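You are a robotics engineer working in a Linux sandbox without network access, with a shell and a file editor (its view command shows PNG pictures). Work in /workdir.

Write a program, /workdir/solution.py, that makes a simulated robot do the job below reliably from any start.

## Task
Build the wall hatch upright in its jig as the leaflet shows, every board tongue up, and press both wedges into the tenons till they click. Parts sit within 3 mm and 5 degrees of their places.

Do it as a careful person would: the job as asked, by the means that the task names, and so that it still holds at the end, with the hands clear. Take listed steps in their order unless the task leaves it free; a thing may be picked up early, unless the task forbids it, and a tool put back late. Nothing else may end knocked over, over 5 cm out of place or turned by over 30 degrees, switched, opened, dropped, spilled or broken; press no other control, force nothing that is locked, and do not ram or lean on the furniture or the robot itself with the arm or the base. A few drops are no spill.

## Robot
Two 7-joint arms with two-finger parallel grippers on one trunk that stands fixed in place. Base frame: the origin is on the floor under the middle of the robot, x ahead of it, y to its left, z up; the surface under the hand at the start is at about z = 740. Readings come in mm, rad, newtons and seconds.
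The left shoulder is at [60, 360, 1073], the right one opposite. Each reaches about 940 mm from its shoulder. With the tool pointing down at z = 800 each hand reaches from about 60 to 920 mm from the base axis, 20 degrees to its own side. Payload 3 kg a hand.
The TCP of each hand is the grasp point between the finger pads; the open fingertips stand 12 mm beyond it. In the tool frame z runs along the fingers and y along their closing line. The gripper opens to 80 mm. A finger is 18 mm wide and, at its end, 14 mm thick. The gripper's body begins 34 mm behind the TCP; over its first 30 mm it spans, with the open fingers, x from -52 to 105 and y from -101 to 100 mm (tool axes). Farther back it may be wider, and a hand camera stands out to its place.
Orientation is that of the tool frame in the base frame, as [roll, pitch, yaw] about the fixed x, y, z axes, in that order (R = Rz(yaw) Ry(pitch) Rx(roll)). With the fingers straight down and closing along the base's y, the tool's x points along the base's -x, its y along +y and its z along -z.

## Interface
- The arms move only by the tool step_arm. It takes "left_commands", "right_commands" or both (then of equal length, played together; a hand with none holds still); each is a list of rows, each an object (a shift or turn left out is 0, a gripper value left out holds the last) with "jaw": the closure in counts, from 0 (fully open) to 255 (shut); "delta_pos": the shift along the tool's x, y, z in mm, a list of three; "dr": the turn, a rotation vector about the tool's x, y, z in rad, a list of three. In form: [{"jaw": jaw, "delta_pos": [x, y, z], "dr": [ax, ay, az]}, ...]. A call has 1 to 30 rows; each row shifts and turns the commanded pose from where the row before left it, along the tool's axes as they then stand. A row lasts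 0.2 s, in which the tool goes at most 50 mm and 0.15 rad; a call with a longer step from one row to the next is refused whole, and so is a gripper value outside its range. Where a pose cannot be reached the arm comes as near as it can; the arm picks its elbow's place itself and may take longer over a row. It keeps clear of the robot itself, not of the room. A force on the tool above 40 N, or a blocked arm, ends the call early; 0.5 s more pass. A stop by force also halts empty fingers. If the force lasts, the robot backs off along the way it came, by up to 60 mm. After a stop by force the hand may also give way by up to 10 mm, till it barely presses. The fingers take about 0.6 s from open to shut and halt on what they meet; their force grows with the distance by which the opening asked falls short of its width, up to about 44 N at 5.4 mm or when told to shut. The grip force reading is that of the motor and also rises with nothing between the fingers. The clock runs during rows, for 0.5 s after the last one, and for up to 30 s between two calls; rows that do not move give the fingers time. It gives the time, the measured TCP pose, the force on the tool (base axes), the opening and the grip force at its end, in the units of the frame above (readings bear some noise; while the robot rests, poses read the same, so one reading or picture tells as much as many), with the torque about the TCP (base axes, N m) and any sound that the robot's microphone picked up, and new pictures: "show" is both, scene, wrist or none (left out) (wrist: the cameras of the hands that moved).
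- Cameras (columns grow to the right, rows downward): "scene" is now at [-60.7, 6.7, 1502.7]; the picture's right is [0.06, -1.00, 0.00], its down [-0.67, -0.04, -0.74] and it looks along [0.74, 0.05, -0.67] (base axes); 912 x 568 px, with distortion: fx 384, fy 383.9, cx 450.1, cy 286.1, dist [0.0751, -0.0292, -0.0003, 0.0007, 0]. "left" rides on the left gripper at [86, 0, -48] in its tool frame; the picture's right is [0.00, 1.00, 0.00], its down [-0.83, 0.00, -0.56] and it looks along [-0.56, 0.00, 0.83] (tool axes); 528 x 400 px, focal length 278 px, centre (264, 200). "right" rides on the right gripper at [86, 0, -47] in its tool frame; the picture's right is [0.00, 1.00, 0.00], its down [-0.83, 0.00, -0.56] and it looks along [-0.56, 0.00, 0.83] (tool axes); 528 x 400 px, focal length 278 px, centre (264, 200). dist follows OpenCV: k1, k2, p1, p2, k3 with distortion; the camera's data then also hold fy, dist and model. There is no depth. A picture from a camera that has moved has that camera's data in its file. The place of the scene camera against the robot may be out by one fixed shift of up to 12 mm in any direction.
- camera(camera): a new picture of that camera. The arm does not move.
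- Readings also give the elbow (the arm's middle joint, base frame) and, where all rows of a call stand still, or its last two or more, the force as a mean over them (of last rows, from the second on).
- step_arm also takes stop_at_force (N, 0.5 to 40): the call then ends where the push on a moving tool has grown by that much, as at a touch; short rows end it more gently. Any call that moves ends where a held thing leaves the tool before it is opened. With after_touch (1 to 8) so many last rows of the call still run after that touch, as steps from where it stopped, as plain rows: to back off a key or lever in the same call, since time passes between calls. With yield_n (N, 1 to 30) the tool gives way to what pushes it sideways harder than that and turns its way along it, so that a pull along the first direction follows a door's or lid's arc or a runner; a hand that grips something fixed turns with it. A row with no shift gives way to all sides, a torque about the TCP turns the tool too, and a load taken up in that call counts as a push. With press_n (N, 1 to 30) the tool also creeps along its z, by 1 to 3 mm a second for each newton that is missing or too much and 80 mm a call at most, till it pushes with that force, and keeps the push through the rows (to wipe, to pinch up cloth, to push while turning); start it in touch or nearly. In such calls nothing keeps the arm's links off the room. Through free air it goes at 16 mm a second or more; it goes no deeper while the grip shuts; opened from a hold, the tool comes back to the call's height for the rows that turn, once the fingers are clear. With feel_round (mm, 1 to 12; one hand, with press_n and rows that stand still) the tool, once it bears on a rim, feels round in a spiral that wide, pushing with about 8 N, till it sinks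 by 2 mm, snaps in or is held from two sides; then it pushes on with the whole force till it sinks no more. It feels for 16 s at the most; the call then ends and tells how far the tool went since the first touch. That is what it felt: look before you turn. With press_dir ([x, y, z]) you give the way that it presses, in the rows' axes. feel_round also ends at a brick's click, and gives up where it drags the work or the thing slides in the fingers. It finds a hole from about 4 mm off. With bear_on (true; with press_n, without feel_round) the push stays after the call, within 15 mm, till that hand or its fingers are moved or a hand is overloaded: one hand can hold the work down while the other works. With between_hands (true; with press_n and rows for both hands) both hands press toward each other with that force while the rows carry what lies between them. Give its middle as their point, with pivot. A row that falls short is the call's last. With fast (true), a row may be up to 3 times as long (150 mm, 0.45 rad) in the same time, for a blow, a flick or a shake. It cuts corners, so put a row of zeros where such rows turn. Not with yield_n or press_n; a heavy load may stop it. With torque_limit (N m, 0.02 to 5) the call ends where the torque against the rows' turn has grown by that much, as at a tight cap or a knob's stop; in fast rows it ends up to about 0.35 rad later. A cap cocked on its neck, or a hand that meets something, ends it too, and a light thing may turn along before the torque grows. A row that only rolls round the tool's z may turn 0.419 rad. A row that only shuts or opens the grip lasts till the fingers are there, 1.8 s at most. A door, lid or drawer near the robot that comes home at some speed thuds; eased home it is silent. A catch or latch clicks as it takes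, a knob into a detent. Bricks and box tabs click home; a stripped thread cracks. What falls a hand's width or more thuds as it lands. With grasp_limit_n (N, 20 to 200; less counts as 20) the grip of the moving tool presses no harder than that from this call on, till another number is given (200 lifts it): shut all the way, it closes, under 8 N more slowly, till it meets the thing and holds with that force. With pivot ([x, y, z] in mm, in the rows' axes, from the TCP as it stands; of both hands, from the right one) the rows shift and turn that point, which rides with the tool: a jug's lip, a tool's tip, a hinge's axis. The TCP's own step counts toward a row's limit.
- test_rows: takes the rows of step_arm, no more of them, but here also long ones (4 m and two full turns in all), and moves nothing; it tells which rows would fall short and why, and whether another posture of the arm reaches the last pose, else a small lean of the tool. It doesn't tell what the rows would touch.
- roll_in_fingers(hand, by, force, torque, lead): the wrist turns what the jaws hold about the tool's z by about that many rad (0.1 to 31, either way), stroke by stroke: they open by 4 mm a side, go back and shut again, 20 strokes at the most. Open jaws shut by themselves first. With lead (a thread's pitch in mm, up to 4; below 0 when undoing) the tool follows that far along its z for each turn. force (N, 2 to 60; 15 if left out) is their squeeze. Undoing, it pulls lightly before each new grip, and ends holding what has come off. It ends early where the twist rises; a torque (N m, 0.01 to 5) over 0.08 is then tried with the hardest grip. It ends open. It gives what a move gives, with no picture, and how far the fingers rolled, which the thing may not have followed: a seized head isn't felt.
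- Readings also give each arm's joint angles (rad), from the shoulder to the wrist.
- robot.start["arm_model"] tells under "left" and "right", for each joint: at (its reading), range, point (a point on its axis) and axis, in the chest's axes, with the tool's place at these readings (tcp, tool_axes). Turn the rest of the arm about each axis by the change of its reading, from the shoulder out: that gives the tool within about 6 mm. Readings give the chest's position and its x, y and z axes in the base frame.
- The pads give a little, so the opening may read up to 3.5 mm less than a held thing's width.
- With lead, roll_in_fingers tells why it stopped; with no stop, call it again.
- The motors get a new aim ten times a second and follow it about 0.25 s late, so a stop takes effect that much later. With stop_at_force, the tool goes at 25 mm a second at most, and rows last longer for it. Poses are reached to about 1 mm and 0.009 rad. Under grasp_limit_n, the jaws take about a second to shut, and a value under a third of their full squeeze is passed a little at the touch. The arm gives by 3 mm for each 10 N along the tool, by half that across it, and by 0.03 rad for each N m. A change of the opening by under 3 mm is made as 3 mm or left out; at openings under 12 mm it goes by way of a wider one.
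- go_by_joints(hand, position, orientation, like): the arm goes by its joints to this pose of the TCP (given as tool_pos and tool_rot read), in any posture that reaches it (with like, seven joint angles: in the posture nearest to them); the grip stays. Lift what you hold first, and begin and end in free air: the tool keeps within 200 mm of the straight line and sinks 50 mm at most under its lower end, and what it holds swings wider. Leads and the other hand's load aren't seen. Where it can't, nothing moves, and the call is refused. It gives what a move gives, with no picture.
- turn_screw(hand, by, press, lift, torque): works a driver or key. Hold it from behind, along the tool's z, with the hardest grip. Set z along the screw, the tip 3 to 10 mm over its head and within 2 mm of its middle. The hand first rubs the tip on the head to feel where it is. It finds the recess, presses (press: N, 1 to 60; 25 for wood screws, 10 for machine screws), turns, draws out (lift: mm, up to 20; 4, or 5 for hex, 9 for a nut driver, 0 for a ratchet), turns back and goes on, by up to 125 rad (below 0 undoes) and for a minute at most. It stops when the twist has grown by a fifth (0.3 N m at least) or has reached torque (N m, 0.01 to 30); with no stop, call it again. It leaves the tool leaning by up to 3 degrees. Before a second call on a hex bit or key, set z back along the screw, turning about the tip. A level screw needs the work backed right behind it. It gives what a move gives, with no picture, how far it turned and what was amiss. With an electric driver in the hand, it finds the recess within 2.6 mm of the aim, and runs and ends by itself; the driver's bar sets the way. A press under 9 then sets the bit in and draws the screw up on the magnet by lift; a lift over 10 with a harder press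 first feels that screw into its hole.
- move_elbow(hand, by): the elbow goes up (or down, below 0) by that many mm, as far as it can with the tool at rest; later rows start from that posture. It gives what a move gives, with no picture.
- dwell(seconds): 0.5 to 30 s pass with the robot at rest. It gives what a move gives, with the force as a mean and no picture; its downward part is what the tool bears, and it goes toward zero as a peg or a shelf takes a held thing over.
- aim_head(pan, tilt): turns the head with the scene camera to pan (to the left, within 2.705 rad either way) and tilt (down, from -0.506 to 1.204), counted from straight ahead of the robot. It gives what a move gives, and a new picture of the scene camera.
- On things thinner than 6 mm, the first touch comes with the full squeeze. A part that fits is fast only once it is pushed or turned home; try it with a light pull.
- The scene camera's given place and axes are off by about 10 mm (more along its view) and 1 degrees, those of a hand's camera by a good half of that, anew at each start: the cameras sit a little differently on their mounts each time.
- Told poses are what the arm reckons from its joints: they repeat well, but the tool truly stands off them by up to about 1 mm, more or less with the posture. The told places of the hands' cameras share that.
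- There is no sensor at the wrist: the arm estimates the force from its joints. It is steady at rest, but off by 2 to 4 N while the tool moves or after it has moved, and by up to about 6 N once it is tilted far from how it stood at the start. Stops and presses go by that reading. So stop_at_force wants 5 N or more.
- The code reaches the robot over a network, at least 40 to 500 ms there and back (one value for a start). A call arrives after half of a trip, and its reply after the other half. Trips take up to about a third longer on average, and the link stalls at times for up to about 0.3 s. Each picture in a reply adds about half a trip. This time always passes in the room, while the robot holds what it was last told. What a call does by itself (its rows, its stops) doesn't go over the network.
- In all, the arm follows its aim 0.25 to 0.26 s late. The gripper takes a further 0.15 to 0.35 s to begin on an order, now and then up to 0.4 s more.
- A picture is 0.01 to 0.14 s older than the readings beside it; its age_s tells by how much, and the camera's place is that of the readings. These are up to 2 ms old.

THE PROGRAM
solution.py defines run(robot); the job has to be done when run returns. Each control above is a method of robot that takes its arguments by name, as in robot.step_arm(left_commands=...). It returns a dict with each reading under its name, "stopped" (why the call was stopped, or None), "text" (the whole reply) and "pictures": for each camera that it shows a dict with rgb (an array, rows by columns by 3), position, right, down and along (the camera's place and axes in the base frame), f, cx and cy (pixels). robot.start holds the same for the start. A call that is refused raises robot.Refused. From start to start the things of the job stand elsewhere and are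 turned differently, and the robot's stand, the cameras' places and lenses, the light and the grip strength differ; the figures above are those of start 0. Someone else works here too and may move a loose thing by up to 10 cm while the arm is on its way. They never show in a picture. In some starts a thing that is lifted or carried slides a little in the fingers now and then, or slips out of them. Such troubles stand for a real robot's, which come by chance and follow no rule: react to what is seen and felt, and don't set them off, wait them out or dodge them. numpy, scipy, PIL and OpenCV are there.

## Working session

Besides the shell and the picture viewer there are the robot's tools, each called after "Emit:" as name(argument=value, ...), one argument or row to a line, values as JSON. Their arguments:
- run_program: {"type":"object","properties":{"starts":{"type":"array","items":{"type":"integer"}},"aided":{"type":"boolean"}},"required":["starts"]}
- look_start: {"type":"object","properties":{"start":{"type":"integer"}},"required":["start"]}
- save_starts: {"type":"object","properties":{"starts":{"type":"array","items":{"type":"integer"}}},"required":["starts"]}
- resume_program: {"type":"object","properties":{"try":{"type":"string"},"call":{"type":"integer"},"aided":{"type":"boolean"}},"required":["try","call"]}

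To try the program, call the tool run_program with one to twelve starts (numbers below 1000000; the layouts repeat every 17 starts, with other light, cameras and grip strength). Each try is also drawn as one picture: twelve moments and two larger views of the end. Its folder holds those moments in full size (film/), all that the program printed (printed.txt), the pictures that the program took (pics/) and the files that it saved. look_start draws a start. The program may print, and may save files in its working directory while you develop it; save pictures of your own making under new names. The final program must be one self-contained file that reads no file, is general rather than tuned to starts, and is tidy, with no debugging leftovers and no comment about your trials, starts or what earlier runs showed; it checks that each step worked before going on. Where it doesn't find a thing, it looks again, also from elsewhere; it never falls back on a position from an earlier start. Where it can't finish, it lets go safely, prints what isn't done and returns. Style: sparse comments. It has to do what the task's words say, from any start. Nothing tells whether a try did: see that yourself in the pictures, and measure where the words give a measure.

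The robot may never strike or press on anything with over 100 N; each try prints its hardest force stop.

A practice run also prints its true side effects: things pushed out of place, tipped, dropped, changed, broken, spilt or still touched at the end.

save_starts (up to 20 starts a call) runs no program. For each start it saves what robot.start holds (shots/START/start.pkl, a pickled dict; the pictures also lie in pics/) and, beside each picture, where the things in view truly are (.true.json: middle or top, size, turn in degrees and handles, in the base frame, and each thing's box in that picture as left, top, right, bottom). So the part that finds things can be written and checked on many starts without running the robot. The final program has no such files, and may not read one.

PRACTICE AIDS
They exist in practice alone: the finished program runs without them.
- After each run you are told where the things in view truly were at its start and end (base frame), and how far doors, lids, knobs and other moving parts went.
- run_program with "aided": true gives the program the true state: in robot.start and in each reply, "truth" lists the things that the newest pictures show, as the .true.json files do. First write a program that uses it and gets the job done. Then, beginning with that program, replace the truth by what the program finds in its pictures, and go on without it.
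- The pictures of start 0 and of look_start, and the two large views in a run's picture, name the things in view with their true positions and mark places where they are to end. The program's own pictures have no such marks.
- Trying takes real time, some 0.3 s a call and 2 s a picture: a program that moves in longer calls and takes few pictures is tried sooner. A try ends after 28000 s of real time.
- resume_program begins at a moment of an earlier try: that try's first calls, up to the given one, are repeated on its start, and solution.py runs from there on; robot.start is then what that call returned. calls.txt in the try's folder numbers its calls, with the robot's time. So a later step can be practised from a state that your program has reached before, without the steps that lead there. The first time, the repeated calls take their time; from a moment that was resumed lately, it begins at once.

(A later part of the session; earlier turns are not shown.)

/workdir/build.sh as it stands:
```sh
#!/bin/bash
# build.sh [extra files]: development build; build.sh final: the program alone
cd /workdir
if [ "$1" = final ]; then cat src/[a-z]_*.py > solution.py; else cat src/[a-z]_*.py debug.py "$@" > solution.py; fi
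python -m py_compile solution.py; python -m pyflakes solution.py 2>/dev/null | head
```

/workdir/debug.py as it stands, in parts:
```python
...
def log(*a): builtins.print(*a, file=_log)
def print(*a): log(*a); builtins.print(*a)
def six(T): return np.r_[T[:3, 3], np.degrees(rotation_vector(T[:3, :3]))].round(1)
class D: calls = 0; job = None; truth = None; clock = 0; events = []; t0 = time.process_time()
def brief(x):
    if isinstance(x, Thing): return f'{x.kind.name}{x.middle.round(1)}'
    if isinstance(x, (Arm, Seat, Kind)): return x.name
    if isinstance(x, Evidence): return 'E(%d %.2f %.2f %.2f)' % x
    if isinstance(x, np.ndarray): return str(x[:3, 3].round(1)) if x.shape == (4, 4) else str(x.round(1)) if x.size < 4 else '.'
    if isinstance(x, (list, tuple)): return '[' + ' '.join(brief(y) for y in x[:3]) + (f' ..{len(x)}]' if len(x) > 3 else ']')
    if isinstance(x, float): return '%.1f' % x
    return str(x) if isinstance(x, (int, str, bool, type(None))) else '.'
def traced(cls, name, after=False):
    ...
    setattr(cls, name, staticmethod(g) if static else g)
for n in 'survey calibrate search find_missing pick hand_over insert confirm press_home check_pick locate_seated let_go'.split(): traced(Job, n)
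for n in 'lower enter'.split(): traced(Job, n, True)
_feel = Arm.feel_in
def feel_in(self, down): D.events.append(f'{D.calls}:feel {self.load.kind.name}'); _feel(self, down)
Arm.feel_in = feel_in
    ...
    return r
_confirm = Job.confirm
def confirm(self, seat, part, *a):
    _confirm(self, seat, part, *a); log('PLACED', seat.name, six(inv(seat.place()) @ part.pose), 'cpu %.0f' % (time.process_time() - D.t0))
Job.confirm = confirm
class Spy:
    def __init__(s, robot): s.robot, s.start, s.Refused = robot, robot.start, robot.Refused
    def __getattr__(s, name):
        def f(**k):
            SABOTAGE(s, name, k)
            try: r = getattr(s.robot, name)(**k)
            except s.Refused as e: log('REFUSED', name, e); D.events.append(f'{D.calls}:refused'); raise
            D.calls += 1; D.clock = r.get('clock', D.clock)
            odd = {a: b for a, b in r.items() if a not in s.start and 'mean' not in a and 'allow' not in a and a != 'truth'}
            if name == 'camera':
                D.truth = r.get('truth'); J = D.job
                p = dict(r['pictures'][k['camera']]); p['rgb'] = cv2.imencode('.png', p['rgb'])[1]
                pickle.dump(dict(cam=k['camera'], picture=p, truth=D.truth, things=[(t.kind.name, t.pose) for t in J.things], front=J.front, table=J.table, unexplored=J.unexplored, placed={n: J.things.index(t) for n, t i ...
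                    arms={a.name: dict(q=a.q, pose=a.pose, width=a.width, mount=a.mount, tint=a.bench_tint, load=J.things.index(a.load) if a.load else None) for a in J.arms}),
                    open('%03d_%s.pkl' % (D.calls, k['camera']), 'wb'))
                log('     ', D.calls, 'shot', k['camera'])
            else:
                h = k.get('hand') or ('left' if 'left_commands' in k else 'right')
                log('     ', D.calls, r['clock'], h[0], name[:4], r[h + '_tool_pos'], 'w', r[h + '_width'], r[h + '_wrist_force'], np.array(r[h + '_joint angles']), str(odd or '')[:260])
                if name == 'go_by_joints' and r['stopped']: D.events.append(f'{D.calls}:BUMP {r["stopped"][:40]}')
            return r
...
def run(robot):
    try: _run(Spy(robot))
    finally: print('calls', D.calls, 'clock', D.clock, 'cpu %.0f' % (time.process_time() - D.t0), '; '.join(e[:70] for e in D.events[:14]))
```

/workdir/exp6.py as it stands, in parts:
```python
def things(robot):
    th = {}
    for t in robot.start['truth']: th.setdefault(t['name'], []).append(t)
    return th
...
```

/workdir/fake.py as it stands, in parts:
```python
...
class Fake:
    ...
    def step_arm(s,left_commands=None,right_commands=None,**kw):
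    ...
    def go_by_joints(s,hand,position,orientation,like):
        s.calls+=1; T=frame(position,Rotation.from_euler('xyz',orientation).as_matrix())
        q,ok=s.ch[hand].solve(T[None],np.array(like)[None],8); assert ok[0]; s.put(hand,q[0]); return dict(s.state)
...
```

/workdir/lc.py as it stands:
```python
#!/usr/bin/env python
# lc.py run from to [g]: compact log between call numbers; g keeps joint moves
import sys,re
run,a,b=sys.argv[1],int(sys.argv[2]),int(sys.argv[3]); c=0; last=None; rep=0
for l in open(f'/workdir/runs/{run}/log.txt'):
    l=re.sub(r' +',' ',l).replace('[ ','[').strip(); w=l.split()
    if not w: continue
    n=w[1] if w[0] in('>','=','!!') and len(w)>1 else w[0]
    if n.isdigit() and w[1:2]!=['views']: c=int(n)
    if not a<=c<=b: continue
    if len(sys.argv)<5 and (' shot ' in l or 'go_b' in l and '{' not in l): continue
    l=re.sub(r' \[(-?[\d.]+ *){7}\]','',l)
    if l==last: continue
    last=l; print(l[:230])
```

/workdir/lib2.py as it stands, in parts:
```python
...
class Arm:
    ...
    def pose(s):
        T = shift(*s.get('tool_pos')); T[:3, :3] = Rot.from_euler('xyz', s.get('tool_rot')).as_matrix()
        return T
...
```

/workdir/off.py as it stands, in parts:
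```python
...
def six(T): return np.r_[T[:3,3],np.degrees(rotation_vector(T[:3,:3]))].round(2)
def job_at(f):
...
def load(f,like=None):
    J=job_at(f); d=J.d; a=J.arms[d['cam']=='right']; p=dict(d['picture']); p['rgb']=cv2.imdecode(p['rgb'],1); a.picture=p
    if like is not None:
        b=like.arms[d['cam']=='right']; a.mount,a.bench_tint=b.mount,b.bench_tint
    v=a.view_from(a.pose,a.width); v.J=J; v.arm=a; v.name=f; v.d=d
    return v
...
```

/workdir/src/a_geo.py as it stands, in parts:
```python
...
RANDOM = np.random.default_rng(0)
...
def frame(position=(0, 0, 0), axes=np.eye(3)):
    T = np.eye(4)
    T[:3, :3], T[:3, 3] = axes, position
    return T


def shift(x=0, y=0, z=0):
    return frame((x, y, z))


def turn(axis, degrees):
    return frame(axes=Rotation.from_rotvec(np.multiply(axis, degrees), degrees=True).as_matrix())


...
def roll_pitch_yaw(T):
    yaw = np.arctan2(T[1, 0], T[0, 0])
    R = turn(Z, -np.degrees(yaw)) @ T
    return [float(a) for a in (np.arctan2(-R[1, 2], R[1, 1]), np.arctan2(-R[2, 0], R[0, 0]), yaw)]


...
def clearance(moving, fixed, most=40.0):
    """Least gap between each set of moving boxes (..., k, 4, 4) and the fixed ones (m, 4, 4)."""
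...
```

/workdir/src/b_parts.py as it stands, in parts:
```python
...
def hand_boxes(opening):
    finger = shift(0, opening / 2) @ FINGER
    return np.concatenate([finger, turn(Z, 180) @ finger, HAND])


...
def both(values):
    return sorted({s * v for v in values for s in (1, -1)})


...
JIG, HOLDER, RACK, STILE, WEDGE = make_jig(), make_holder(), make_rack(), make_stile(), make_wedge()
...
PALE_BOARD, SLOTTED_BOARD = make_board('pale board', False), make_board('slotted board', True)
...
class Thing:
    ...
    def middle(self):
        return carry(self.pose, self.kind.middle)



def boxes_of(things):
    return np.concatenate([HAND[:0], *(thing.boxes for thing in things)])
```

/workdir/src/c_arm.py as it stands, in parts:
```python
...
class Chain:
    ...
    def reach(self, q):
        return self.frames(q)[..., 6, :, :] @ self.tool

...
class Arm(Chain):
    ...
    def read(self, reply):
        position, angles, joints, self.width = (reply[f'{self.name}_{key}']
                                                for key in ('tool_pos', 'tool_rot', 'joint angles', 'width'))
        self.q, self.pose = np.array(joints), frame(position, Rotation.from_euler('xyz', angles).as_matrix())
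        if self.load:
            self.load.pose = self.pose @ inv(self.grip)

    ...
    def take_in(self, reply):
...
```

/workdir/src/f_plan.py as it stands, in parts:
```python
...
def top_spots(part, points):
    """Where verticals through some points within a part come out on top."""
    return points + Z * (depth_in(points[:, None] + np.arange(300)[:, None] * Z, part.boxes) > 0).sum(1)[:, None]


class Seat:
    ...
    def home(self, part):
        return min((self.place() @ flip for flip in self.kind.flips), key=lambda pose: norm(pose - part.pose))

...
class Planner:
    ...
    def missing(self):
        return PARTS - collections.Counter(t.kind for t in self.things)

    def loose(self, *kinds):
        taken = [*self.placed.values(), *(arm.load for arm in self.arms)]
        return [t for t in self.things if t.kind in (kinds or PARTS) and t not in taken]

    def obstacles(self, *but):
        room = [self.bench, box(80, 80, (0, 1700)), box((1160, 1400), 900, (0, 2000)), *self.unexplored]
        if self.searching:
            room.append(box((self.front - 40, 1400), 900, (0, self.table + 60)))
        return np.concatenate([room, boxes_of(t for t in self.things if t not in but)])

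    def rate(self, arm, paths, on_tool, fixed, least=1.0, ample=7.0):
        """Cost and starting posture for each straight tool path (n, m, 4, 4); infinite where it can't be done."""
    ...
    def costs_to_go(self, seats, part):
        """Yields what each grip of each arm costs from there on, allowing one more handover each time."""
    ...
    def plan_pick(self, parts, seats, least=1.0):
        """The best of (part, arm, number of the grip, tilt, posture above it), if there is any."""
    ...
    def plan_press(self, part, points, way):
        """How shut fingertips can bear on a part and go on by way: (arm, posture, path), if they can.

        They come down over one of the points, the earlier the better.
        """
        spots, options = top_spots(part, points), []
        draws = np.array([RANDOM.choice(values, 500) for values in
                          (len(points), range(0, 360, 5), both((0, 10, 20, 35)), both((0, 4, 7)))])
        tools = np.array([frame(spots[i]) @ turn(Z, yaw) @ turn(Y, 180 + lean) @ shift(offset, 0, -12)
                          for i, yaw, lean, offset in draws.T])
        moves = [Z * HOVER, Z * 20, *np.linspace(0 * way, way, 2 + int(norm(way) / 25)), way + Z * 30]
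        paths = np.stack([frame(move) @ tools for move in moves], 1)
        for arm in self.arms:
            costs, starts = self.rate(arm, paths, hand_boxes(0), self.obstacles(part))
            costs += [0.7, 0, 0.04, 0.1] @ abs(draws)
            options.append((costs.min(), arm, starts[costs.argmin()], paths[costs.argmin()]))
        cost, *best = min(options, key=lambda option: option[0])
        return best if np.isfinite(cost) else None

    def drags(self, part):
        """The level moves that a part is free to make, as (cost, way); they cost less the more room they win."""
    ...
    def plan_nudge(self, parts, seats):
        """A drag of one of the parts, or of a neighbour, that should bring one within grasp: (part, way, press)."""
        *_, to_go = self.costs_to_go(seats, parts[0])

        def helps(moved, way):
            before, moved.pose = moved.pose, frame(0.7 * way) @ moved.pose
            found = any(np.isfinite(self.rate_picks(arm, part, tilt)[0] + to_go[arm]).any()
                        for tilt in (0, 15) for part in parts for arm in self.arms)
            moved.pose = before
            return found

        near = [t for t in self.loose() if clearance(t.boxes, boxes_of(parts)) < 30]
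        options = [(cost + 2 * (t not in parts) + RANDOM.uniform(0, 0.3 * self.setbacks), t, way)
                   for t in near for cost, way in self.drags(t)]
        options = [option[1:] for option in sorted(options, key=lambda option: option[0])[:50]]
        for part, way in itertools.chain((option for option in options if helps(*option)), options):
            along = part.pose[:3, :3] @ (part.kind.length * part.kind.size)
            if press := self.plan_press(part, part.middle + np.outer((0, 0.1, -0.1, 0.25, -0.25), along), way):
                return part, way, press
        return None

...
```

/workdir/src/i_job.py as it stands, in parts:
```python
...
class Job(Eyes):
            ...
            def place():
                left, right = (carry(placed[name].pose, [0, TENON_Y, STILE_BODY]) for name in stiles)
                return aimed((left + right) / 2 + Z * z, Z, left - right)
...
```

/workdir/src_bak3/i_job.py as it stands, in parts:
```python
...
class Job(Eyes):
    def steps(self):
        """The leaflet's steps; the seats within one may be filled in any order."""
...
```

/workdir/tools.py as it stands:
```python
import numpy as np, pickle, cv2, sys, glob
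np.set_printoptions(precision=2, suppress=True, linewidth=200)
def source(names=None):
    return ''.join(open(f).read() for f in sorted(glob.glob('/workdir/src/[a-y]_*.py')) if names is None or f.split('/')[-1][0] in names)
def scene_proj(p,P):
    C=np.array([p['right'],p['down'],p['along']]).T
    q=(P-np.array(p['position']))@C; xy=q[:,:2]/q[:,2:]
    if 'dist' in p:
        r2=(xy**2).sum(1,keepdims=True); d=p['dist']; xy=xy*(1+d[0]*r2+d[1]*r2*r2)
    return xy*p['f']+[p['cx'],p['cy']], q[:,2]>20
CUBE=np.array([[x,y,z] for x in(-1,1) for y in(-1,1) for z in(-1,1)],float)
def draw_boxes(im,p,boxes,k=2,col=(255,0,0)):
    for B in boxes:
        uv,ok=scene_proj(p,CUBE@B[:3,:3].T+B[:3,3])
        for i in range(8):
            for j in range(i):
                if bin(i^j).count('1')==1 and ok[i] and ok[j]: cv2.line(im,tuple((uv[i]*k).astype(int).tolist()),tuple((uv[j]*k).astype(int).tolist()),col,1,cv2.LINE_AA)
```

```bash
cd /workdir && python - <<'E'
def sub(f, a, b, n=1):
    s=open(f).read(); assert s.count(a)>=1, (f,a); open(f,'w').write(s.replace(a,b))
f='debug.py'
sub(f,"for n in 'survey calibrate search find_missing pick hand_over insert confirm press_home check_pick locate_seated let_go'.split(): traced(Job, n)\nfor n in 'lower enter'.split(): traced(Job, n, True)",
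"for n in 'survey calibrate search look_round pick nudge put_down hand_over insert confirm press_home check_pick locate_seated let_go'.split(): traced(Job, n)\ntraced(Job, 'enter', True); traced(Arm, 'lower', True); traced(Planner, 'plan_pick', True); traced(Planner, 'plan_nudge', True)")
sub(f,"def feel_in(self, down): D.events.append(f'{D.calls}:feel {self.load.kind.name}'); _feel(self, down)","def feel_in(self): D.events.append(f'{D.calls}:feel {self.load.kind.name}'); _feel(self)")
sub(f,"""_confirm = Job.confirm
def confirm(self, seat, part, *a):
    _confirm(self, seat, part, *a); log('PLACED', seat.name, six(inv(seat.place()) @ part.pose), 'cpu %.0f' % (time.process_time() - D.t0))
Job.confirm = confirm
""","""_accept = Job.accept
def accept(self, seat, part):
    log('PLACED', seat.name, six(inv(seat.home(part)) @ part.pose), 'cpu %.0f' % (time.process_time() - D.t0)); _accept(self, seat, part)
Job.accept = accept
_fm = Job.find_missing
def find_missing(self, views, *a):
    old = list(self.things); _fm(self, views, *a)
    for t in self.things:
        if t not in old and len(old) > 8:
            near = min(D.truths.values(), key=lambda u: norm(t.middle - u['centre']), default=None)
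            log('  FOUND', brief(t), 'z-axis', t.pose[:3, 2].round(2), 'x-axis', t.pose[:3, 0].round(2), near and (near['name'], near['centre'], near['yaw'], near['tilt']))
    if self.missing(): log('  still missing', [k.name for k in self.missing()], [(u['name'], u['centre'], u['yaw'], u['tilt']) for u in D.truths.values() if all(norm(t.middle - u['centre']) > 8 for t in self.things)])
Job.find_missing = find_missing
_search = Job.search
def search(self, seats): D.truths = {}; return _search(self, seats)
Job.search = search
""")
sub(f,"truth = None;","truth = None; truths = {};")
sub(f,"D.truth = r.get('truth'); J = D.job","D.truth = r.get('truth'); J = D.job; D.truths.update({tuple(u['centre']): u for u in D.truth or []})")
sub(f,"front=J.front,","front=J.front, sides=J.sides,")
sub(f,"return '[' + ' '.join(brief(y) for y in x[:3]) + (f' ..{len(x)}]' if len(x) > 3 else ']')","return '[' + ' '.join(brief(y) for y in x[:4]) + (f' ..{len(x)}]' if len(x) > 4 else ']')")
sub(f,"isinstance(x, (int, str, bool, type(None)))","isinstance(x, (int, np.integer, str, bool, type(None)))")
sub(f,"log('REFUSED', name, e); D.events.append(f'{D.calls}:refused'); raise","log('REFUSED', name, e); raise")
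sub(f,"if name == 'go_by_joints' and r['stopped']:","if name == 'go_by_joints' and r['stopped'] and 'left the tool' not in r['stopped']:")
sub(f,"'; '.join(e[:70] for e in D.events[:14]))","'; '.join(e.replace('lost track of a', 'lost')[:50] for e in D.events[:24]))")
E
cat > torture.py <<'E'

# ======== forced drops, to practise the recovery
class T: rng = None; load = None; plan = None; count = collections.Counter()
CHANCE = {'wedge': 0.8, 'pale board': 0.55, 'slotted board': 0.6}
def SABOTAGE(spy, name, k):
    J = D.job
    if T.rng is None: T.rng = np.random.default_rng(int(abs(np.sum(spy.start['left_tool_pos'])) * 1000))
    arm = next((a for a in J.arms if a.load), None)
    if not arm: T.load = None; return
    if arm.load is not T.load:
        T.load = arm.load; key = len(J.placed); T.count[key] += 1
        T.plan = None
        if T.rng.random() < CHANCE.get(arm.load.kind.name, 0.5) * (1, 0.3, 0)[min(T.count[key] - 1, 2)]:
            T.plan = T.rng.choice([0, 0.15, 0.4, 1.0], p=[0.25, 0.3, 0.25, 0.2]) * T.rng.uniform(0.3, 1.5)
    if T.plan is None or name != 'go_by_joints' or k['hand'] != arm.name: return
    if T.plan > 1: T.plan -= 1; return
    r = spy.robot
    if T.plan:
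        q = arm.q + T.plan * (np.array(k['like']) - arm.q); P = arm.reach(q)
        try: arm.read(r.go_by_joints(hand=arm.name, position=P[:3, 3].tolist(), orientation=roll_pitch_yaw(P), like=q.tolist()))
        except r.Refused: pass
    T.plan = None
    r.step_arm(**{arm.name + '_commands': [{'jaw': round(255 * (1 - (arm.width + 7) / 80))}, {}]})
    reply = r.step_arm(**{arm.name + '_commands': [{'jaw': 255}]})
    log('DROP', D.calls, brief(arm.load)); D.events.append(f'{D.calls}:DROP'); arm.read(reply); arm.aim = arm.pose
    arm.take_in(reply)
E
cat > t30.py <<'E'
from off import *
J=job_at(sorted(glob.glob('runs/020_start3/3*.pkl'))[-1])
print([ (t.kind.name,t.middle.round(0)) for t in J.loose()], J.missing())
d=J.d; print([(t['name'],t['centre'],t['yaw'],t['tilt']) for t in d['truth'] if 'board' in t['name']])
E
export OMP_NUM_THREADS=1 OPENBLAS_NUM_THREADS=1; python t30.py; ./lc.py 020_start3 340 372 | head -40
```

```text
[('slotted board', array([ 746., -305.,  765.])), ('pale board', array([ 843., -305.,  764.])), ('wedge', array([660.,  25., 765.])), ('wedge', array([660., -25., 765.])), ('grooved rail', array([752., 452., 757.])), ('pale board', array([ 806., -299.,  766.])), ('pale board', array([785.,   1., 876.]))] Counter()
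[('pale hatch board', [785.0, 1.0, 843.0], 90.0, 0), ('pale hatch board', [785.0, 0.0, 807.0], 90.0, 0), ('pale hatch board', [809.0, -299.0, 766.0], -90.0, 90), ('pale hatch board', [845.0, -305.0, 769.0], -90.0, 0), ('slotted hatch board', [745.0, -305.0, 769.0], -90.0, 0), ('pale hatch board', [785.0, 0.0, 879.0], 90.0, 0)]
340 645.6 r step [692.9, 51.8, 1023.0] w 26.6 [-1.6, -0.1, -0.8]
341 647.0 r step [687.6, -2.1, 1033.5] w 26.6 [-1.1, -0.6, -0.7]
> 341 measure left [] {}
2 views pale board[680.3 66.7 1031.7] E(704 0.55 nan 1.00)
in hand change pale board[680.3 66.7 1031.7] 0.2s
truth pale hatch board [681.0, 64.0, 1032.0] -34.0 68
> 343 insert left board 3 . [0. 0. 0.] 40
> 348 measure left [[stile[784.7 111.9 894.3] stile[784.4 -111.2 894.8]] 0.8] {}
351 666.5 r step [690.6, -106.9, 1200.3] w 79.9 [-1.1, 1.1, -1.3]
3 views pale board[745.2 2.2 1026.2] E(682 0.67 0.50 0.98)
in hand change pale board[745.2 2.2 1026.2] 2.2s
truth pale hatch board [745.0, 1.0, 1029.0] 90.0 0
356 674.7 l step [737.2, -40.0, 1028.6] w 41.0 [0.3, 0.0, -5.0]
357 677.2 l step [777.3, -39.8, 1027.2] w 41.0 [1.1, -0.4, -2.9]
358 678.7 l step [777.3, -39.8, 1011.1] w 41.0 [2.1, -1.4, -2.7]
= 358 lower left 1011.2 9 -> -0.1
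> 358 measure left [[stile[784.8 112. 894.3] stile[784.8 -111.2 894.8]]] {'stay': True}
2 views pale board[784.5 -0.1 1009.4] E(456 0.74 nan 0.99)
in hand change pale board[784.5 -0.1 1009.4] 0.1s
truth pale hatch board [785.0, 0.0, 1012.0] 90.0 0
361 684.0 l step [777.3, -40.1, 918.7] w 41.0 [-0.1, -1.1, -1.7]
= 361 lower left 918.2 16 -> 0.5
= 361 enter left board 3 878.2 40 -> True
362 685.2 l step [777.3, -40.1, 918.6] w 52.9 [0.2, -1.3, -2.2]
363 686.5 l step [735.1, -55.4, 918.6] w 52.9 [0.7, -0.5, -1.2]
> 363 confirm board 3 pale board[785.3 0.9 876. ] right False
> 363 locate_seated pale board[785.3 0.9 876. ] [stile[784.8 112. 894.3] stile[785. -110.9 894.8]] right
2 views pale board[786.6 1.1 874.5] E(124 0.38 nan 1.00)
PLACED board 3 cpu 105
> 366 pick [board 4]
!! 366 pick Trouble no way to take a pale board to its place
> 366 pick [board 4]
!! 366 pick Trouble no way to take a pale board to its place
> 366 pick [board 4]
!! 366 pick Trouble no way to take a pale board to its place
> 366 pick [board 4]
!! 366 pick Trouble no way to take a pale board to its place
> 366 pick [board 4]
!! 366 pick Trouble no way to take a pale board to its place
> 366 pick [board 4]
```

```bash
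cd /workdir && cat > t30.py <<'E'
from off import *
J=job_at(sorted(glob.glob('runs/020_start3/3*.pkl'))[-1])
J.accept(J.steps[4][0], J.loose()[-1])
seats=J.steps[5]; parts=J.loose(PALE_BOARD)
def tm(f,*a):
    t=time.time(); r=f(*a); print(f.__name__,'%.1fs'%(time.time()-t)); return r
r=tm(J.plan_pick,parts,seats); print(r and (r[0].middle,r[1].name,r[2:4],six(r[0].kind.grips[r[2]])))
for k in range(2):
    J.setbacks=k
    r=tm(J.plan_nudge,parts[1:],seats); print(r and (r[0].middle,r[1],r[2][0].name,six(r[2][2][2])))
r=tm(J.plan_nudge,parts[:1],seats); print(r and (r[0].middle,r[1],r[2][0].name,six(r[2][2][2])))
# lying wedges
J=job_at(sorted(glob.glob('runs/020_start6/5*.pkl'))[0]); print(list(J.placed), J.missing())
rng=np.random.default_rng(1)
def lying(x,y,yaw,flank,z=None):
    z=J.table if z is None else z
    P=shift(x,y,z+2.5)@turn(Z,yaw)@turn(X,85.5) if flank else shift(x,y,z+6.5)@turn(Z,yaw)@turn(Y,90)
    return Thing(WEDGE,P@shift(0,0,-19))
seats=J.steps[-1]
for x,y,yaw,fl,z in [(768,-2,90,0,J.table+12)]+[(rng.uniform(600,900),rng.uniform(-220,220),rng.uniform(0,360),rng.integers(2),None) for _ in range(22)]:
    w=lying(x,y,yaw,fl,z)
    if z is None and clearance(w.boxes,boxes_of(J.things))<0: continue
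    J.things.append(w); t=time.time()
    r=J.plan_pick([w],seats)
    if r: print(np.round([x,y,yaw,fl]),'pick',r[1].name,r[3],WEDGE.depths[r[2]],'%.1fs'%(time.time()-t))
    else:
        r=J.plan_nudge([w],seats); print(np.round([x,y,yaw,fl]),'nudge',r and (r[1],r[2][0].name,r[2][2][2][:3,2]),'%.1fs'%(time.time()-t))
    J.things.remove(w)
for to_go in J.costs_to_go(seats,J.loose(WEDGE)[0]): print([np.isfinite(v).sum() for v in to_go.values()])
E
export OMP_NUM_THREADS=1 OPENBLAS_NUM_THREADS=1; python t30.py
```

```text
plan_pick 0.1s
None
plan_nudge 2.0s
(array([ 805.75, -298.72,  766.14]), array([-17.57, -17.79,   0.  ]), 'right', array([ 805.75, -298.72,  785.14,    0.  ,    0.  ,    0.  ]))
plan_nudge 1.9s
(array([ 805.75, -298.72,  766.14]), array([-17.57, -17.79,   0.  ]), 'right', array([ 805.75, -298.72,  785.14,   -0.  ,    0.  ,    0.  ]))
plan_nudge 2.1s
(array([ 805.75, -298.72,  766.14]), array([-17.79,  17.57,   0.  ]), 'right', array([ 805.75, -298.72,  785.14,   -0.  ,    0.  ,    0.  ]))
['bottom rail', 'left stile', 'right stile', 'board 1', 'board 2', 'board 3', 'board 4', 'board 5', 'board 6', 'top rail'] Counter({<off.Kind object at 0x7fd847019810>: 1})
[768  -2  90   0] nudge None 3.1s
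[754. 198.  52.   1.] pick left 0 4.5 0.4s
[723.  22.  10.   1.] nudge (array([-32.74, 187.16,   0.  ]), 'left', array([ 0.16, -0.06, -0.98])) 1.1s
[ 661. -105.  270.    0.] pick right 0 11.0 0.4s
[648. 207. 186.   0.] pick left 0 11.0 0.4s
[ 875. -203.  190.    1.] nudge (array([-13.54,  21.02,   0.  ]), 'right', array([ 0.15,  0.55, -0.82])) 1.2s
[619.  62. 307.   0.] pick right 0 11.0 0.4s
[857. 159. 316.   0.] nudge None 3.8s
[np.int64(114), np.int64(104)]
[np.int64(114), np.int64(104)]
[np.int64(114), np.int64(104)]
```

```bash
cd /workdir && cat > t31.py <<'E'
from off import *
J=job_at(sorted(glob.glob('runs/020_start6/5*.pkl'))[0])
def lying(x,y,yaw,flank,z=None):
    z=J.table if z is None else z
    P=shift(x,y,z+2.5)@turn(Z,yaw)@turn(X,85.5) if flank else shift(x,y,z+6.5)@turn(Z,yaw)@turn(Y,90)
    return Thing(WEDGE,P@shift(0,0,-19))
print(J.jig.pose[:3,3],J.table,J.placed['bottom rail'].pose[:3,3],[round(b[0,3]-b[0,0]) for b in J.unexplored])
for c in [(768,-2,90,0,J.table+12),(857,159,316,0)]:
    w=lying(*c); J.things.append(w)
    D=list(J.drags(w)); print(len(D),sorted(D,key=lambda d:d[0])[:3], clearance(w.boxes,J.obstacles(w)))
    spots=top_spots(w,w.middle[None]); print(spots)
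    draws=np.array(list(itertools.product(range(0,360,10),both((0,10,20,35,50)),both((0,4,7)))))
    tools=np.array([frame(spots[0]) @ turn(Z, yaw) @ turn(Y, 180 + lean) @ shift(offset, 0, -12) for yaw,lean,offset in draws])
    cl=clearance(tools[:,None]@hand_boxes(0),J.obstacles(w)); print((cl>1).sum(),len(cl),draws[cl>1][:10])
    for arm in J.arms:
        paths=np.stack([shift(0,0,h)@tools for h in (55,20,0)],1)
        c,_=J.rate(arm,paths,hand_boxes(0),J.obstacles(w)); print(arm.name,np.isfinite(c).sum(),draws[np.argsort(c)[:4]].tolist())
    J.things.remove(w)
E
export OMP_NUM_THREADS=1 OPENBLAS_NUM_THREADS=1; python t31.py
```

```text
[784.91  -0.43 752.74] 740.7445721579472 [784.92  -0.6  751.96] [888, 888, 1116, 1248, 1248, 1248, 1248, 1248, 1248, 1060, 1060, 1060, 1064, 1064, 888, 888]
25 [(np.float64(-2.55), array([-45.,   0.,   0.])), (np.float64(-2.3), array([-49.5,  49.5,   0. ])), (np.float64(-2.3), array([-64.67,  26.79,   0.  ]))] -0.18402432005211544
[[768.    -2.   766.24]]
0 1620 []
left 0 [[0, -50, -7], [0, -50, -4], [0, -50, 0], [0, -50, 4]]
right 0 [[0, -50, -7], [0, -50, -4], [0, -50, 0], [0, -50, 4]]
74 [(np.float64(-2.3), array([-27.91,  64.19,   0.  ])), (np.float64(-2.0038320002079386), array([-50.35,  48.63,   0.  ])), (np.float64(-2.0), array([-39.87,  91.71,   0.  ]))] 0.0
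[[857.   159.   754.24]]
460 1620 [[ 0  0 -7]
 [ 0  0 -4]
 [ 0  0  0]
 [ 0  0  4]
 [ 0  0  7]
 [ 0 10 -7]
 [ 0 10 -4]
 [ 0 10  0]
 [ 0 10  4]
 [ 0 10  7]]
left 13 [[110, 50, 7], [100, 50, 7], [100, 50, 4], [110, 50, 4]]
right 0 [[0, -50, -7], [0, -50, -4], [0, -50, 0], [0, -50, 4]]
```

```bash
cd /workdir && python - <<'E'
def sub(f, a, b, n=1):
    s=open(f).read(); assert s.count(a)==1, (f,a,s.count(a)); open(f,'w').write(s.replace(a,b))
f='src/f_plan.py'
sub(f,"""        draws = np.array([RANDOM.choice(values, 500) for values in
                          (len(points), range(0, 360, 5), both((0, 10, 20, 35)), both((0, 4, 7)))])
        tools = np.array([frame(spots[i]) @ turn(Z, yaw) @ turn(Y, 180 + lean) @ shift(offset, 0, -12)
                          for i, yaw, lean, offset in draws.T])
""","""        ranks, yaws, leans, offsets = (RANDOM.choice(values, 1200) for values in
                                       (len(points), 360, both((0, 10, 20, 30, 40, 55)), (0, 0, 0, 4, 8, 12, 15)))
        edges = 9 * np.clip(leans / 20, -1, 1) - np.where(leans < 0, -offsets, offsets)
        tools = np.array([frame(spots[rank]) @ turn(Z, yaw) @ turn(Y, 180 + lean) @ shift(edge, 0, -12)
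                          for rank, yaw, lean, edge in zip(ranks, yaws, leans, edges.clip(-9, 9))])
""")
sub(f,"costs += [0.7, 0, 0.04, 0.1] @ abs(draws)","costs += 0.7 * ranks + abs(leans) / 25 + offsets / 5")
sub(f,"""            before, moved.pose = moved.pose, frame(0.7 * way) @ moved.pose
""","""            before, moved.pose = moved.pose, frame(way) @ moved.pose
""")
sub(f,"""        for part, way in itertools.chain((option for option in options if helps(*option)), options):
""","""        helpful = ((part, way) for part, way in options if helps(part, way * 1.1) and helps(part, way * 0.75))
        for part, way in itertools.chain(helpful, options[:15]):
""")
E
export OMP_NUM_THREADS=1 OPENBLAS_NUM_THREADS=1; python t30.py; ./build.sh torture.py
```

```text
plan_pick 0.1s
None
plan_nudge 2.5s
(array([ 805.75, -298.72,  766.14]), array([  0.44, -70.  ,   0.  ]), 'right', array([ 805.75, -298.72,  785.14,   -0.  ,    0.  ,    0.  ]))
plan_nudge 2.6s
(array([ 805.75, -298.72,  766.14]), array([  0.44, -70.  ,   0.  ]), 'right', array([ 805.75, -298.72,  785.14,   -0.  ,    0.  ,    0.  ]))
plan_nudge 2.4s
(array([ 805.75, -298.72,  766.14]), array([-17.79,  17.57,   0.  ]), 'right', array([ 805.75, -298.72,  785.14,   -0.  ,    0.  ,    0.  ]))
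['bottom rail', 'left stile', 'right stile', 'board 1', 'board 2', 'board 3', 'board 4', 'board 5', 'board 6', 'top rail'] Counter({<off.Kind object at 0x7f9c8ab19810>: 1})
[768  -2  90   0] nudge None 4.0s
[754. 198.  52.   1.] pick left 0 4.5 0.4s
[723.  22.  10.   1.] nudge (array([-75.06, 118.18,   0.  ]), 'left', array([ 0.17,  0.02, -0.98])) 1.3s
[ 661. -105.  270.    0.] pick right 0 11.0 0.4s
[648. 207. 186.   0.] pick left 0 11.0 0.4s
[ 875. -203.  190.    1.] nudge (array([-4.47, 24.6 ,  0.  ]), 'right', array([ 0.26,  0.59, -0.77])) 1.1s
[619.  62. 307.   0.] pick right 0 11.0 0.4s
[857. 159. 316.   0.] nudge (array([-39.16,  92.01,   0.  ]), 'left', array([ 0.36, -0.74, -0.57])) 1.0s
[np.int64(114), np.int64(104)]
[np.int64(114), np.int64(104)]
[np.int64(114), np.int64(104)]
```

Emit:
run_program(
  starts=[1,2,4,5],
  aided=true,
)

```text
start 1: the program ran to its end; ended at 2448 s after 1241 calls; force stops 2, the hardest at 40 N; side effects: none; picture: runs/021_start1/film.png
truly, at the start (base frame, mm): tongued rail middle [824.0, 213.0, 760.0], turned -3.0 degrees; grooved rail middle [827.0, 440.0, 757.0], turned -16.0 degrees; grooved stile middle [752.0, 277.0, 753.0], turned -90.0 degrees; grooved stile middle [781.0, 338.0, 753.0], turned -86.0 degrees; pale hatch board middle [645.0, -305.0, 769.0], turned -90.0 degrees; pale hatch board middle [695.0, -305.0, 769.0], turned -90.0 degrees; pale hatch board middle [795.0, -305.0, 769.0], turned -90.0 degrees; pale hatch board middle [845.0, -305.0, 769.0], turned -90.0 degrees; slotted hatch board middle [745.0, -305.0, 769.0], turned -90.0 degrees; pale hatch board middle [895.0, -305.0, 769.0], turned -90.0 degrees; tenon wedge middle [660.0, 25.0, 765.0], turned -90.0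 degrees; tenon wedge middle [660.0, -25.0, 765.0], turned -90.0 degrees
truly, at the end (base frame, mm): tongued rail middle [785.0, 0.0, 772.0], turned -90.0 degrees; grooved rail middle [827.0, 440.0, 757.0], turned -16.0 degrees; grooved stile middle [785.0, -112.0, 896.0], turned 90.0 degrees; grooved stile middle [785.0, 112.0, 896.0], turned -90.0 degrees; pale hatch board middle [785.0, 0.0, 807.0], turned 90.0 degrees; pale hatch board middle [785.0, 0.0, 915.0], turned -90.0 degrees; pale hatch board middle [785.0, 0.0, 843.0], turned 90.0 degrees; pale hatch board middle [785.0, -1.0, 879.0], turned 90.0 degrees; slotted hatch board middle [785.0, 0.0, 951.0], turned 90.0 degrees; pale hatch board middle [985.0, -292.0, 746.0], turned -78.0 degrees; tenon wedge middle [660.0, 25.0, 765.0], turned -90.0 degrees; tenon wedge middle [660.0, -25.0, 765.0], turned -90.0 degrees
Stopped, gave up on the board 6: lost track of a pale board. Not done: board 6, top rail, left wedge, right wedge.
calls 1221 clock 2448.1 cpu 673 102:DROP; 102:insert:lost stile; 120:DROP; 120:insert:lost stile; 175:DROP; 175:hand_over:lost stile; 249:DROP; 249:insert:lost pale board; 359:DROP; 359:insert:lost pale board; 429:DROP; 429:insert:lost pale board; 449:nudge:lost pale board; 465:nudge:lost pale board; 481:nudge:lost pale board; 496:nudge:lost pale board; 511:nudge:lost pale board; 526:nudge:lost pale board; 543:nudge:lost pale board; 559:nudge:lost pale board; 575:nudge:lost pale board; 600:nudge:lost pale board; 614:nudge:lost pale board; 629:nudge:lost pale board

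start 2: the program ran to its end; ended at 2182 s after 1118 calls; force stops 0; side effects: none; picture: runs/021_start2/film.png
truly, at the start (base frame, mm): tongued rail middle [792.0, 208.0, 760.0], turned -3.0 degrees; grooved rail middle [812.0, 453.0, 757.0], turned 14.0 degrees; grooved stile middle [785.0, 274.0, 753.0], turned -90.0 degrees; grooved stile middle [832.0, 360.0, 753.0], turned -85.0 degrees; pale hatch board middle [645.0, -305.0, 769.0], turned -90.0 degrees; pale hatch board middle [695.0, -305.0, 769.0], turned -90.0 degrees; pale hatch board middle [795.0, -305.0, 769.0], turned -90.0 degrees; pale hatch board middle [845.0, -305.0, 769.0], turned -90.0 degrees; slotted hatch board middle [745.0, -305.0, 769.0], turned -90.0 degrees; pale hatch board middle [895.0, -305.0, 769.0], turned -90.0 degrees; tenon wedge middle [660.0, 25.0, 765.0], turned -90.0 degrees; tenon wedge middle [660.0, -25.0, 765.0], turned -90.0 degrees
truly, at the end (base frame, mm): tongued rail middle [785.0, -1.0, 772.0], turned -90.0 degrees; grooved rail middle [812.0, 453.0, 757.0], turned 14.0 degrees; grooved stile middle [785.0, 112.0, 896.0], turned -90.0 degrees; grooved stile middle [785.0, -113.0, 896.0], turned 90.0 degrees; pale hatch board middle [785.0, 0.0, 807.0], turned 90.0 degrees; pale hatch board middle [785.0, -1.0, 915.0], turned -90.0 degrees; pale hatch board middle [785.0, -1.0, 843.0], turned -90.0 degrees; pale hatch board middle [785.0, -1.0, 879.0], turned 90.0 degrees; slotted hatch board middle [785.0, 0.0, 951.0], turned 90.0 degrees; pale hatch board middle [959.0, -242.0, 746.0], turned -84.0 degrees; tenon wedge middle [660.0, 25.0, 765.0], turned -90.0 degrees; tenon wedge middle [660.0, -25.0, 765.0], turned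 -90.0 degrees
Stopped, gave up on the board 6: lost track of a pale board. Not done: board 6, top rail, left wedge, right wedge.
calls 1089 clock 2182.1 cpu 523 69:DROP; 69:insert:lost tongued rail; 93:pick:lost tongued rail; 172:DROP; 172:insert:lost stile; 189:nudge:lost stile; 246:DROP; 246:insert:lost stile; 310:DROP; 310:insert:lost pale board; 334:DROP; 334:insert:lost pale board; 395:DROP; 395:insert:lost pale board; 423:DROP; 423:hand_over:lost pale board; 488:DROP; 488:insert:lost pale board; 508:DROP; 508:insert:lost pale board; 575:DROP; 575:insert:lost pale board; 595:nudge:lost pale board; 610:check_pick:lost pale board

start 4: the program ran to its end; ended at 3215 s after 1533 calls; force stops 0; side effects: none; picture: runs/021_start4/film.png
truly, at the start (base frame, mm): tongued rail middle [738.0, 192.0, 760.0], turned 14.0 degrees; grooved rail middle [758.0, 421.0, 757.0], turned 9.0 degrees; grooved stile middle [748.0, 279.0, 753.0], turned -87.0 degrees; grooved stile middle [778.0, 351.0, 753.0], turned -90.0 degrees; pale hatch board middle [645.0, -305.0, 769.0], turned -90.0 degrees; pale hatch board middle [695.0, -305.0, 769.0], turned -90.0 degrees; pale hatch board middle [795.0, -305.0, 769.0], turned -90.0 degrees; pale hatch board middle [845.0, -305.0, 769.0], turned -90.0 degrees; slotted hatch board middle [745.0, -305.0, 769.0], turned -90.0 degrees; pale hatch board middle [895.0, -305.0, 769.0], turned -90.0 degrees; tenon wedge middle [660.0, 25.0, 765.0], turned -90.0 degrees; tenon wedge middle [660.0, -25.0, 765.0], turned -90.0 degrees
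truly, at the end (base frame, mm): tongued rail middle [785.0, 0.0, 772.0], turned -90.0 degrees; grooved rail middle [758.0, 421.0, 757.0], turned 9.0 degrees; grooved stile middle [785.0, -112.0, 897.0], turned 90.0 degrees; grooved stile middle [785.0, 112.0, 897.0], turned -90.0 degrees; pale hatch board middle [785.0, 0.0, 807.0], turned 90.0 degrees; pale hatch board middle [785.0, 0.0, 843.0], turned -90.0 degrees; pale hatch board middle [779.0, -293.0, 766.0], turned -91.0 degrees; pale hatch board middle [785.0, -1.0, 879.0], turned -90.0 degrees; slotted hatch board middle [785.0, 0.0, 915.0], turned 90.0 degrees; pale hatch board middle [943.0, -199.0, 746.0], turned -78.0 degrees; tenon wedge middle [660.0, 25.0, 765.0], turned -90.0 degrees; tenon wedge middle [660.0, -25.0, 765.0], turned -90.0 degrees
Stopped, can not find the slotted board. Not done: board 5, board 6, top rail, left wedge, right wedge.
calls 1507 clock 3214.9 cpu 669 66:DROP; 66:insert:lost tongued rail; 117:DROP; 117:insert:lost stile; 169:DROP; 169:hand_over:lost stile; 184:check_pick:lost stile; 254:DROP; 254:insert:lost pale board; 279:DROP; 279:hand_over:lost pale board; 406:DROP; 406:insert:lost pale board; 467:DROP; 467:insert:lost pale board; 532:DROP; 532:insert:lost pale board; 570:DROP; 570:insert:lost slotted board; 639:locate_seated:lost slotted board; 690:locate_seated:lost slotted board; 824:check_pick:lost slotted board; 861:check_pick:lost slotted board; 872:pick:lost slotted board

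start 5: the program ran to its end; ended at 1893 s after 963 calls; force stops 0; side effects: none; picture: runs/021_start5/film.png
truly, at the start (base frame, mm): tongued rail middle [794.0, 198.0, 760.0], turned 2.0 degrees; grooved rail middle [735.0, 427.0, 757.0], turned 13.0 degrees; grooved stile middle [780.0, 264.0, 753.0], turned -92.0 degrees; grooved stile middle [781.0, 324.0, 753.0], turned -91.0 degrees; pale hatch board middle [645.0, -305.0, 769.0], turned -90.0 degrees; pale hatch board middle [695.0, -305.0, 769.0], turned -90.0 degrees; pale hatch board middle [795.0, -305.0, 769.0], turned -90.0 degrees; pale hatch board middle [845.0, -305.0, 769.0], turned -90.0 degrees; slotted hatch board middle [745.0, -305.0, 769.0], turned -90.0 degrees; pale hatch board middle [895.0, -305.0, 769.0], turned -90.0 degrees; tenon wedge middle [660.0, 25.0, 765.0], turned -90.0 degrees; tenon wedge middle [660.0, -25.0, 765.0], turned -90.0 degrees
truly, at the end (base frame, mm): tongued rail middle [785.0, 0.0, 772.0], turned -90.0 degrees; grooved rail middle [735.0, 427.0, 757.0], turned 13.0 degrees; grooved stile middle [785.0, -112.0, 897.0], turned 90.0 degrees; grooved stile middle [785.0, 112.0, 897.0], turned -90.0 degrees; pale hatch board middle [785.0, -1.0, 843.0], turned 90.0 degrees; pale hatch board middle [785.0, 0.0, 807.0], turned 90.0 degrees; pale hatch board middle [1020.0, -374.0, 746.0], turned 28.0 degrees; pale hatch board middle [785.0, -1.0, 879.0], turned -90.0 degrees; slotted hatch board middle [884.0, -181.0, 746.0], turned -169.0 degrees; pale hatch board middle [785.0, 0.0, 915.0], turned -90.0 degrees; tenon wedge middle [660.0, 25.0, 765.0], turned -90.0 degrees; tenon wedge middle [660.0, -25.0, 765.0], turned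 -90.0 degrees
Stopped, gave up on the board 5: lost track of a slotted board. Not done: board 5, board 6, top rail, left wedge, right wedge.
calls 947 clock 1893.4 cpu 443 67:DROP; 67:insert:lost tongued rail; 290:DROP; 290:insert:lost pale board; 312:pick:lost pale board; 339:check_pick:lost pale board; 370:DROP; 370:insert:lost pale board; 441:DROP; 441:insert:lost pale board; 458:nudge:lost pale board; 552:DROP; 552:insert:lost slotted board; 573:nudge:lost slotted board; 587:nudge:lost slotted board; 603:nudge:lost slotted board; 618:nudge:lost slotted board; 632:nudge:lost slotted board; 647:nudge:lost slotted board; 662:nudge:lost slotted board; 679:nudge:lost slotted board; 693:check_pick:lost slotted board; 728:nudge:lost slotted board; 743:nudge:lost slotted board
```

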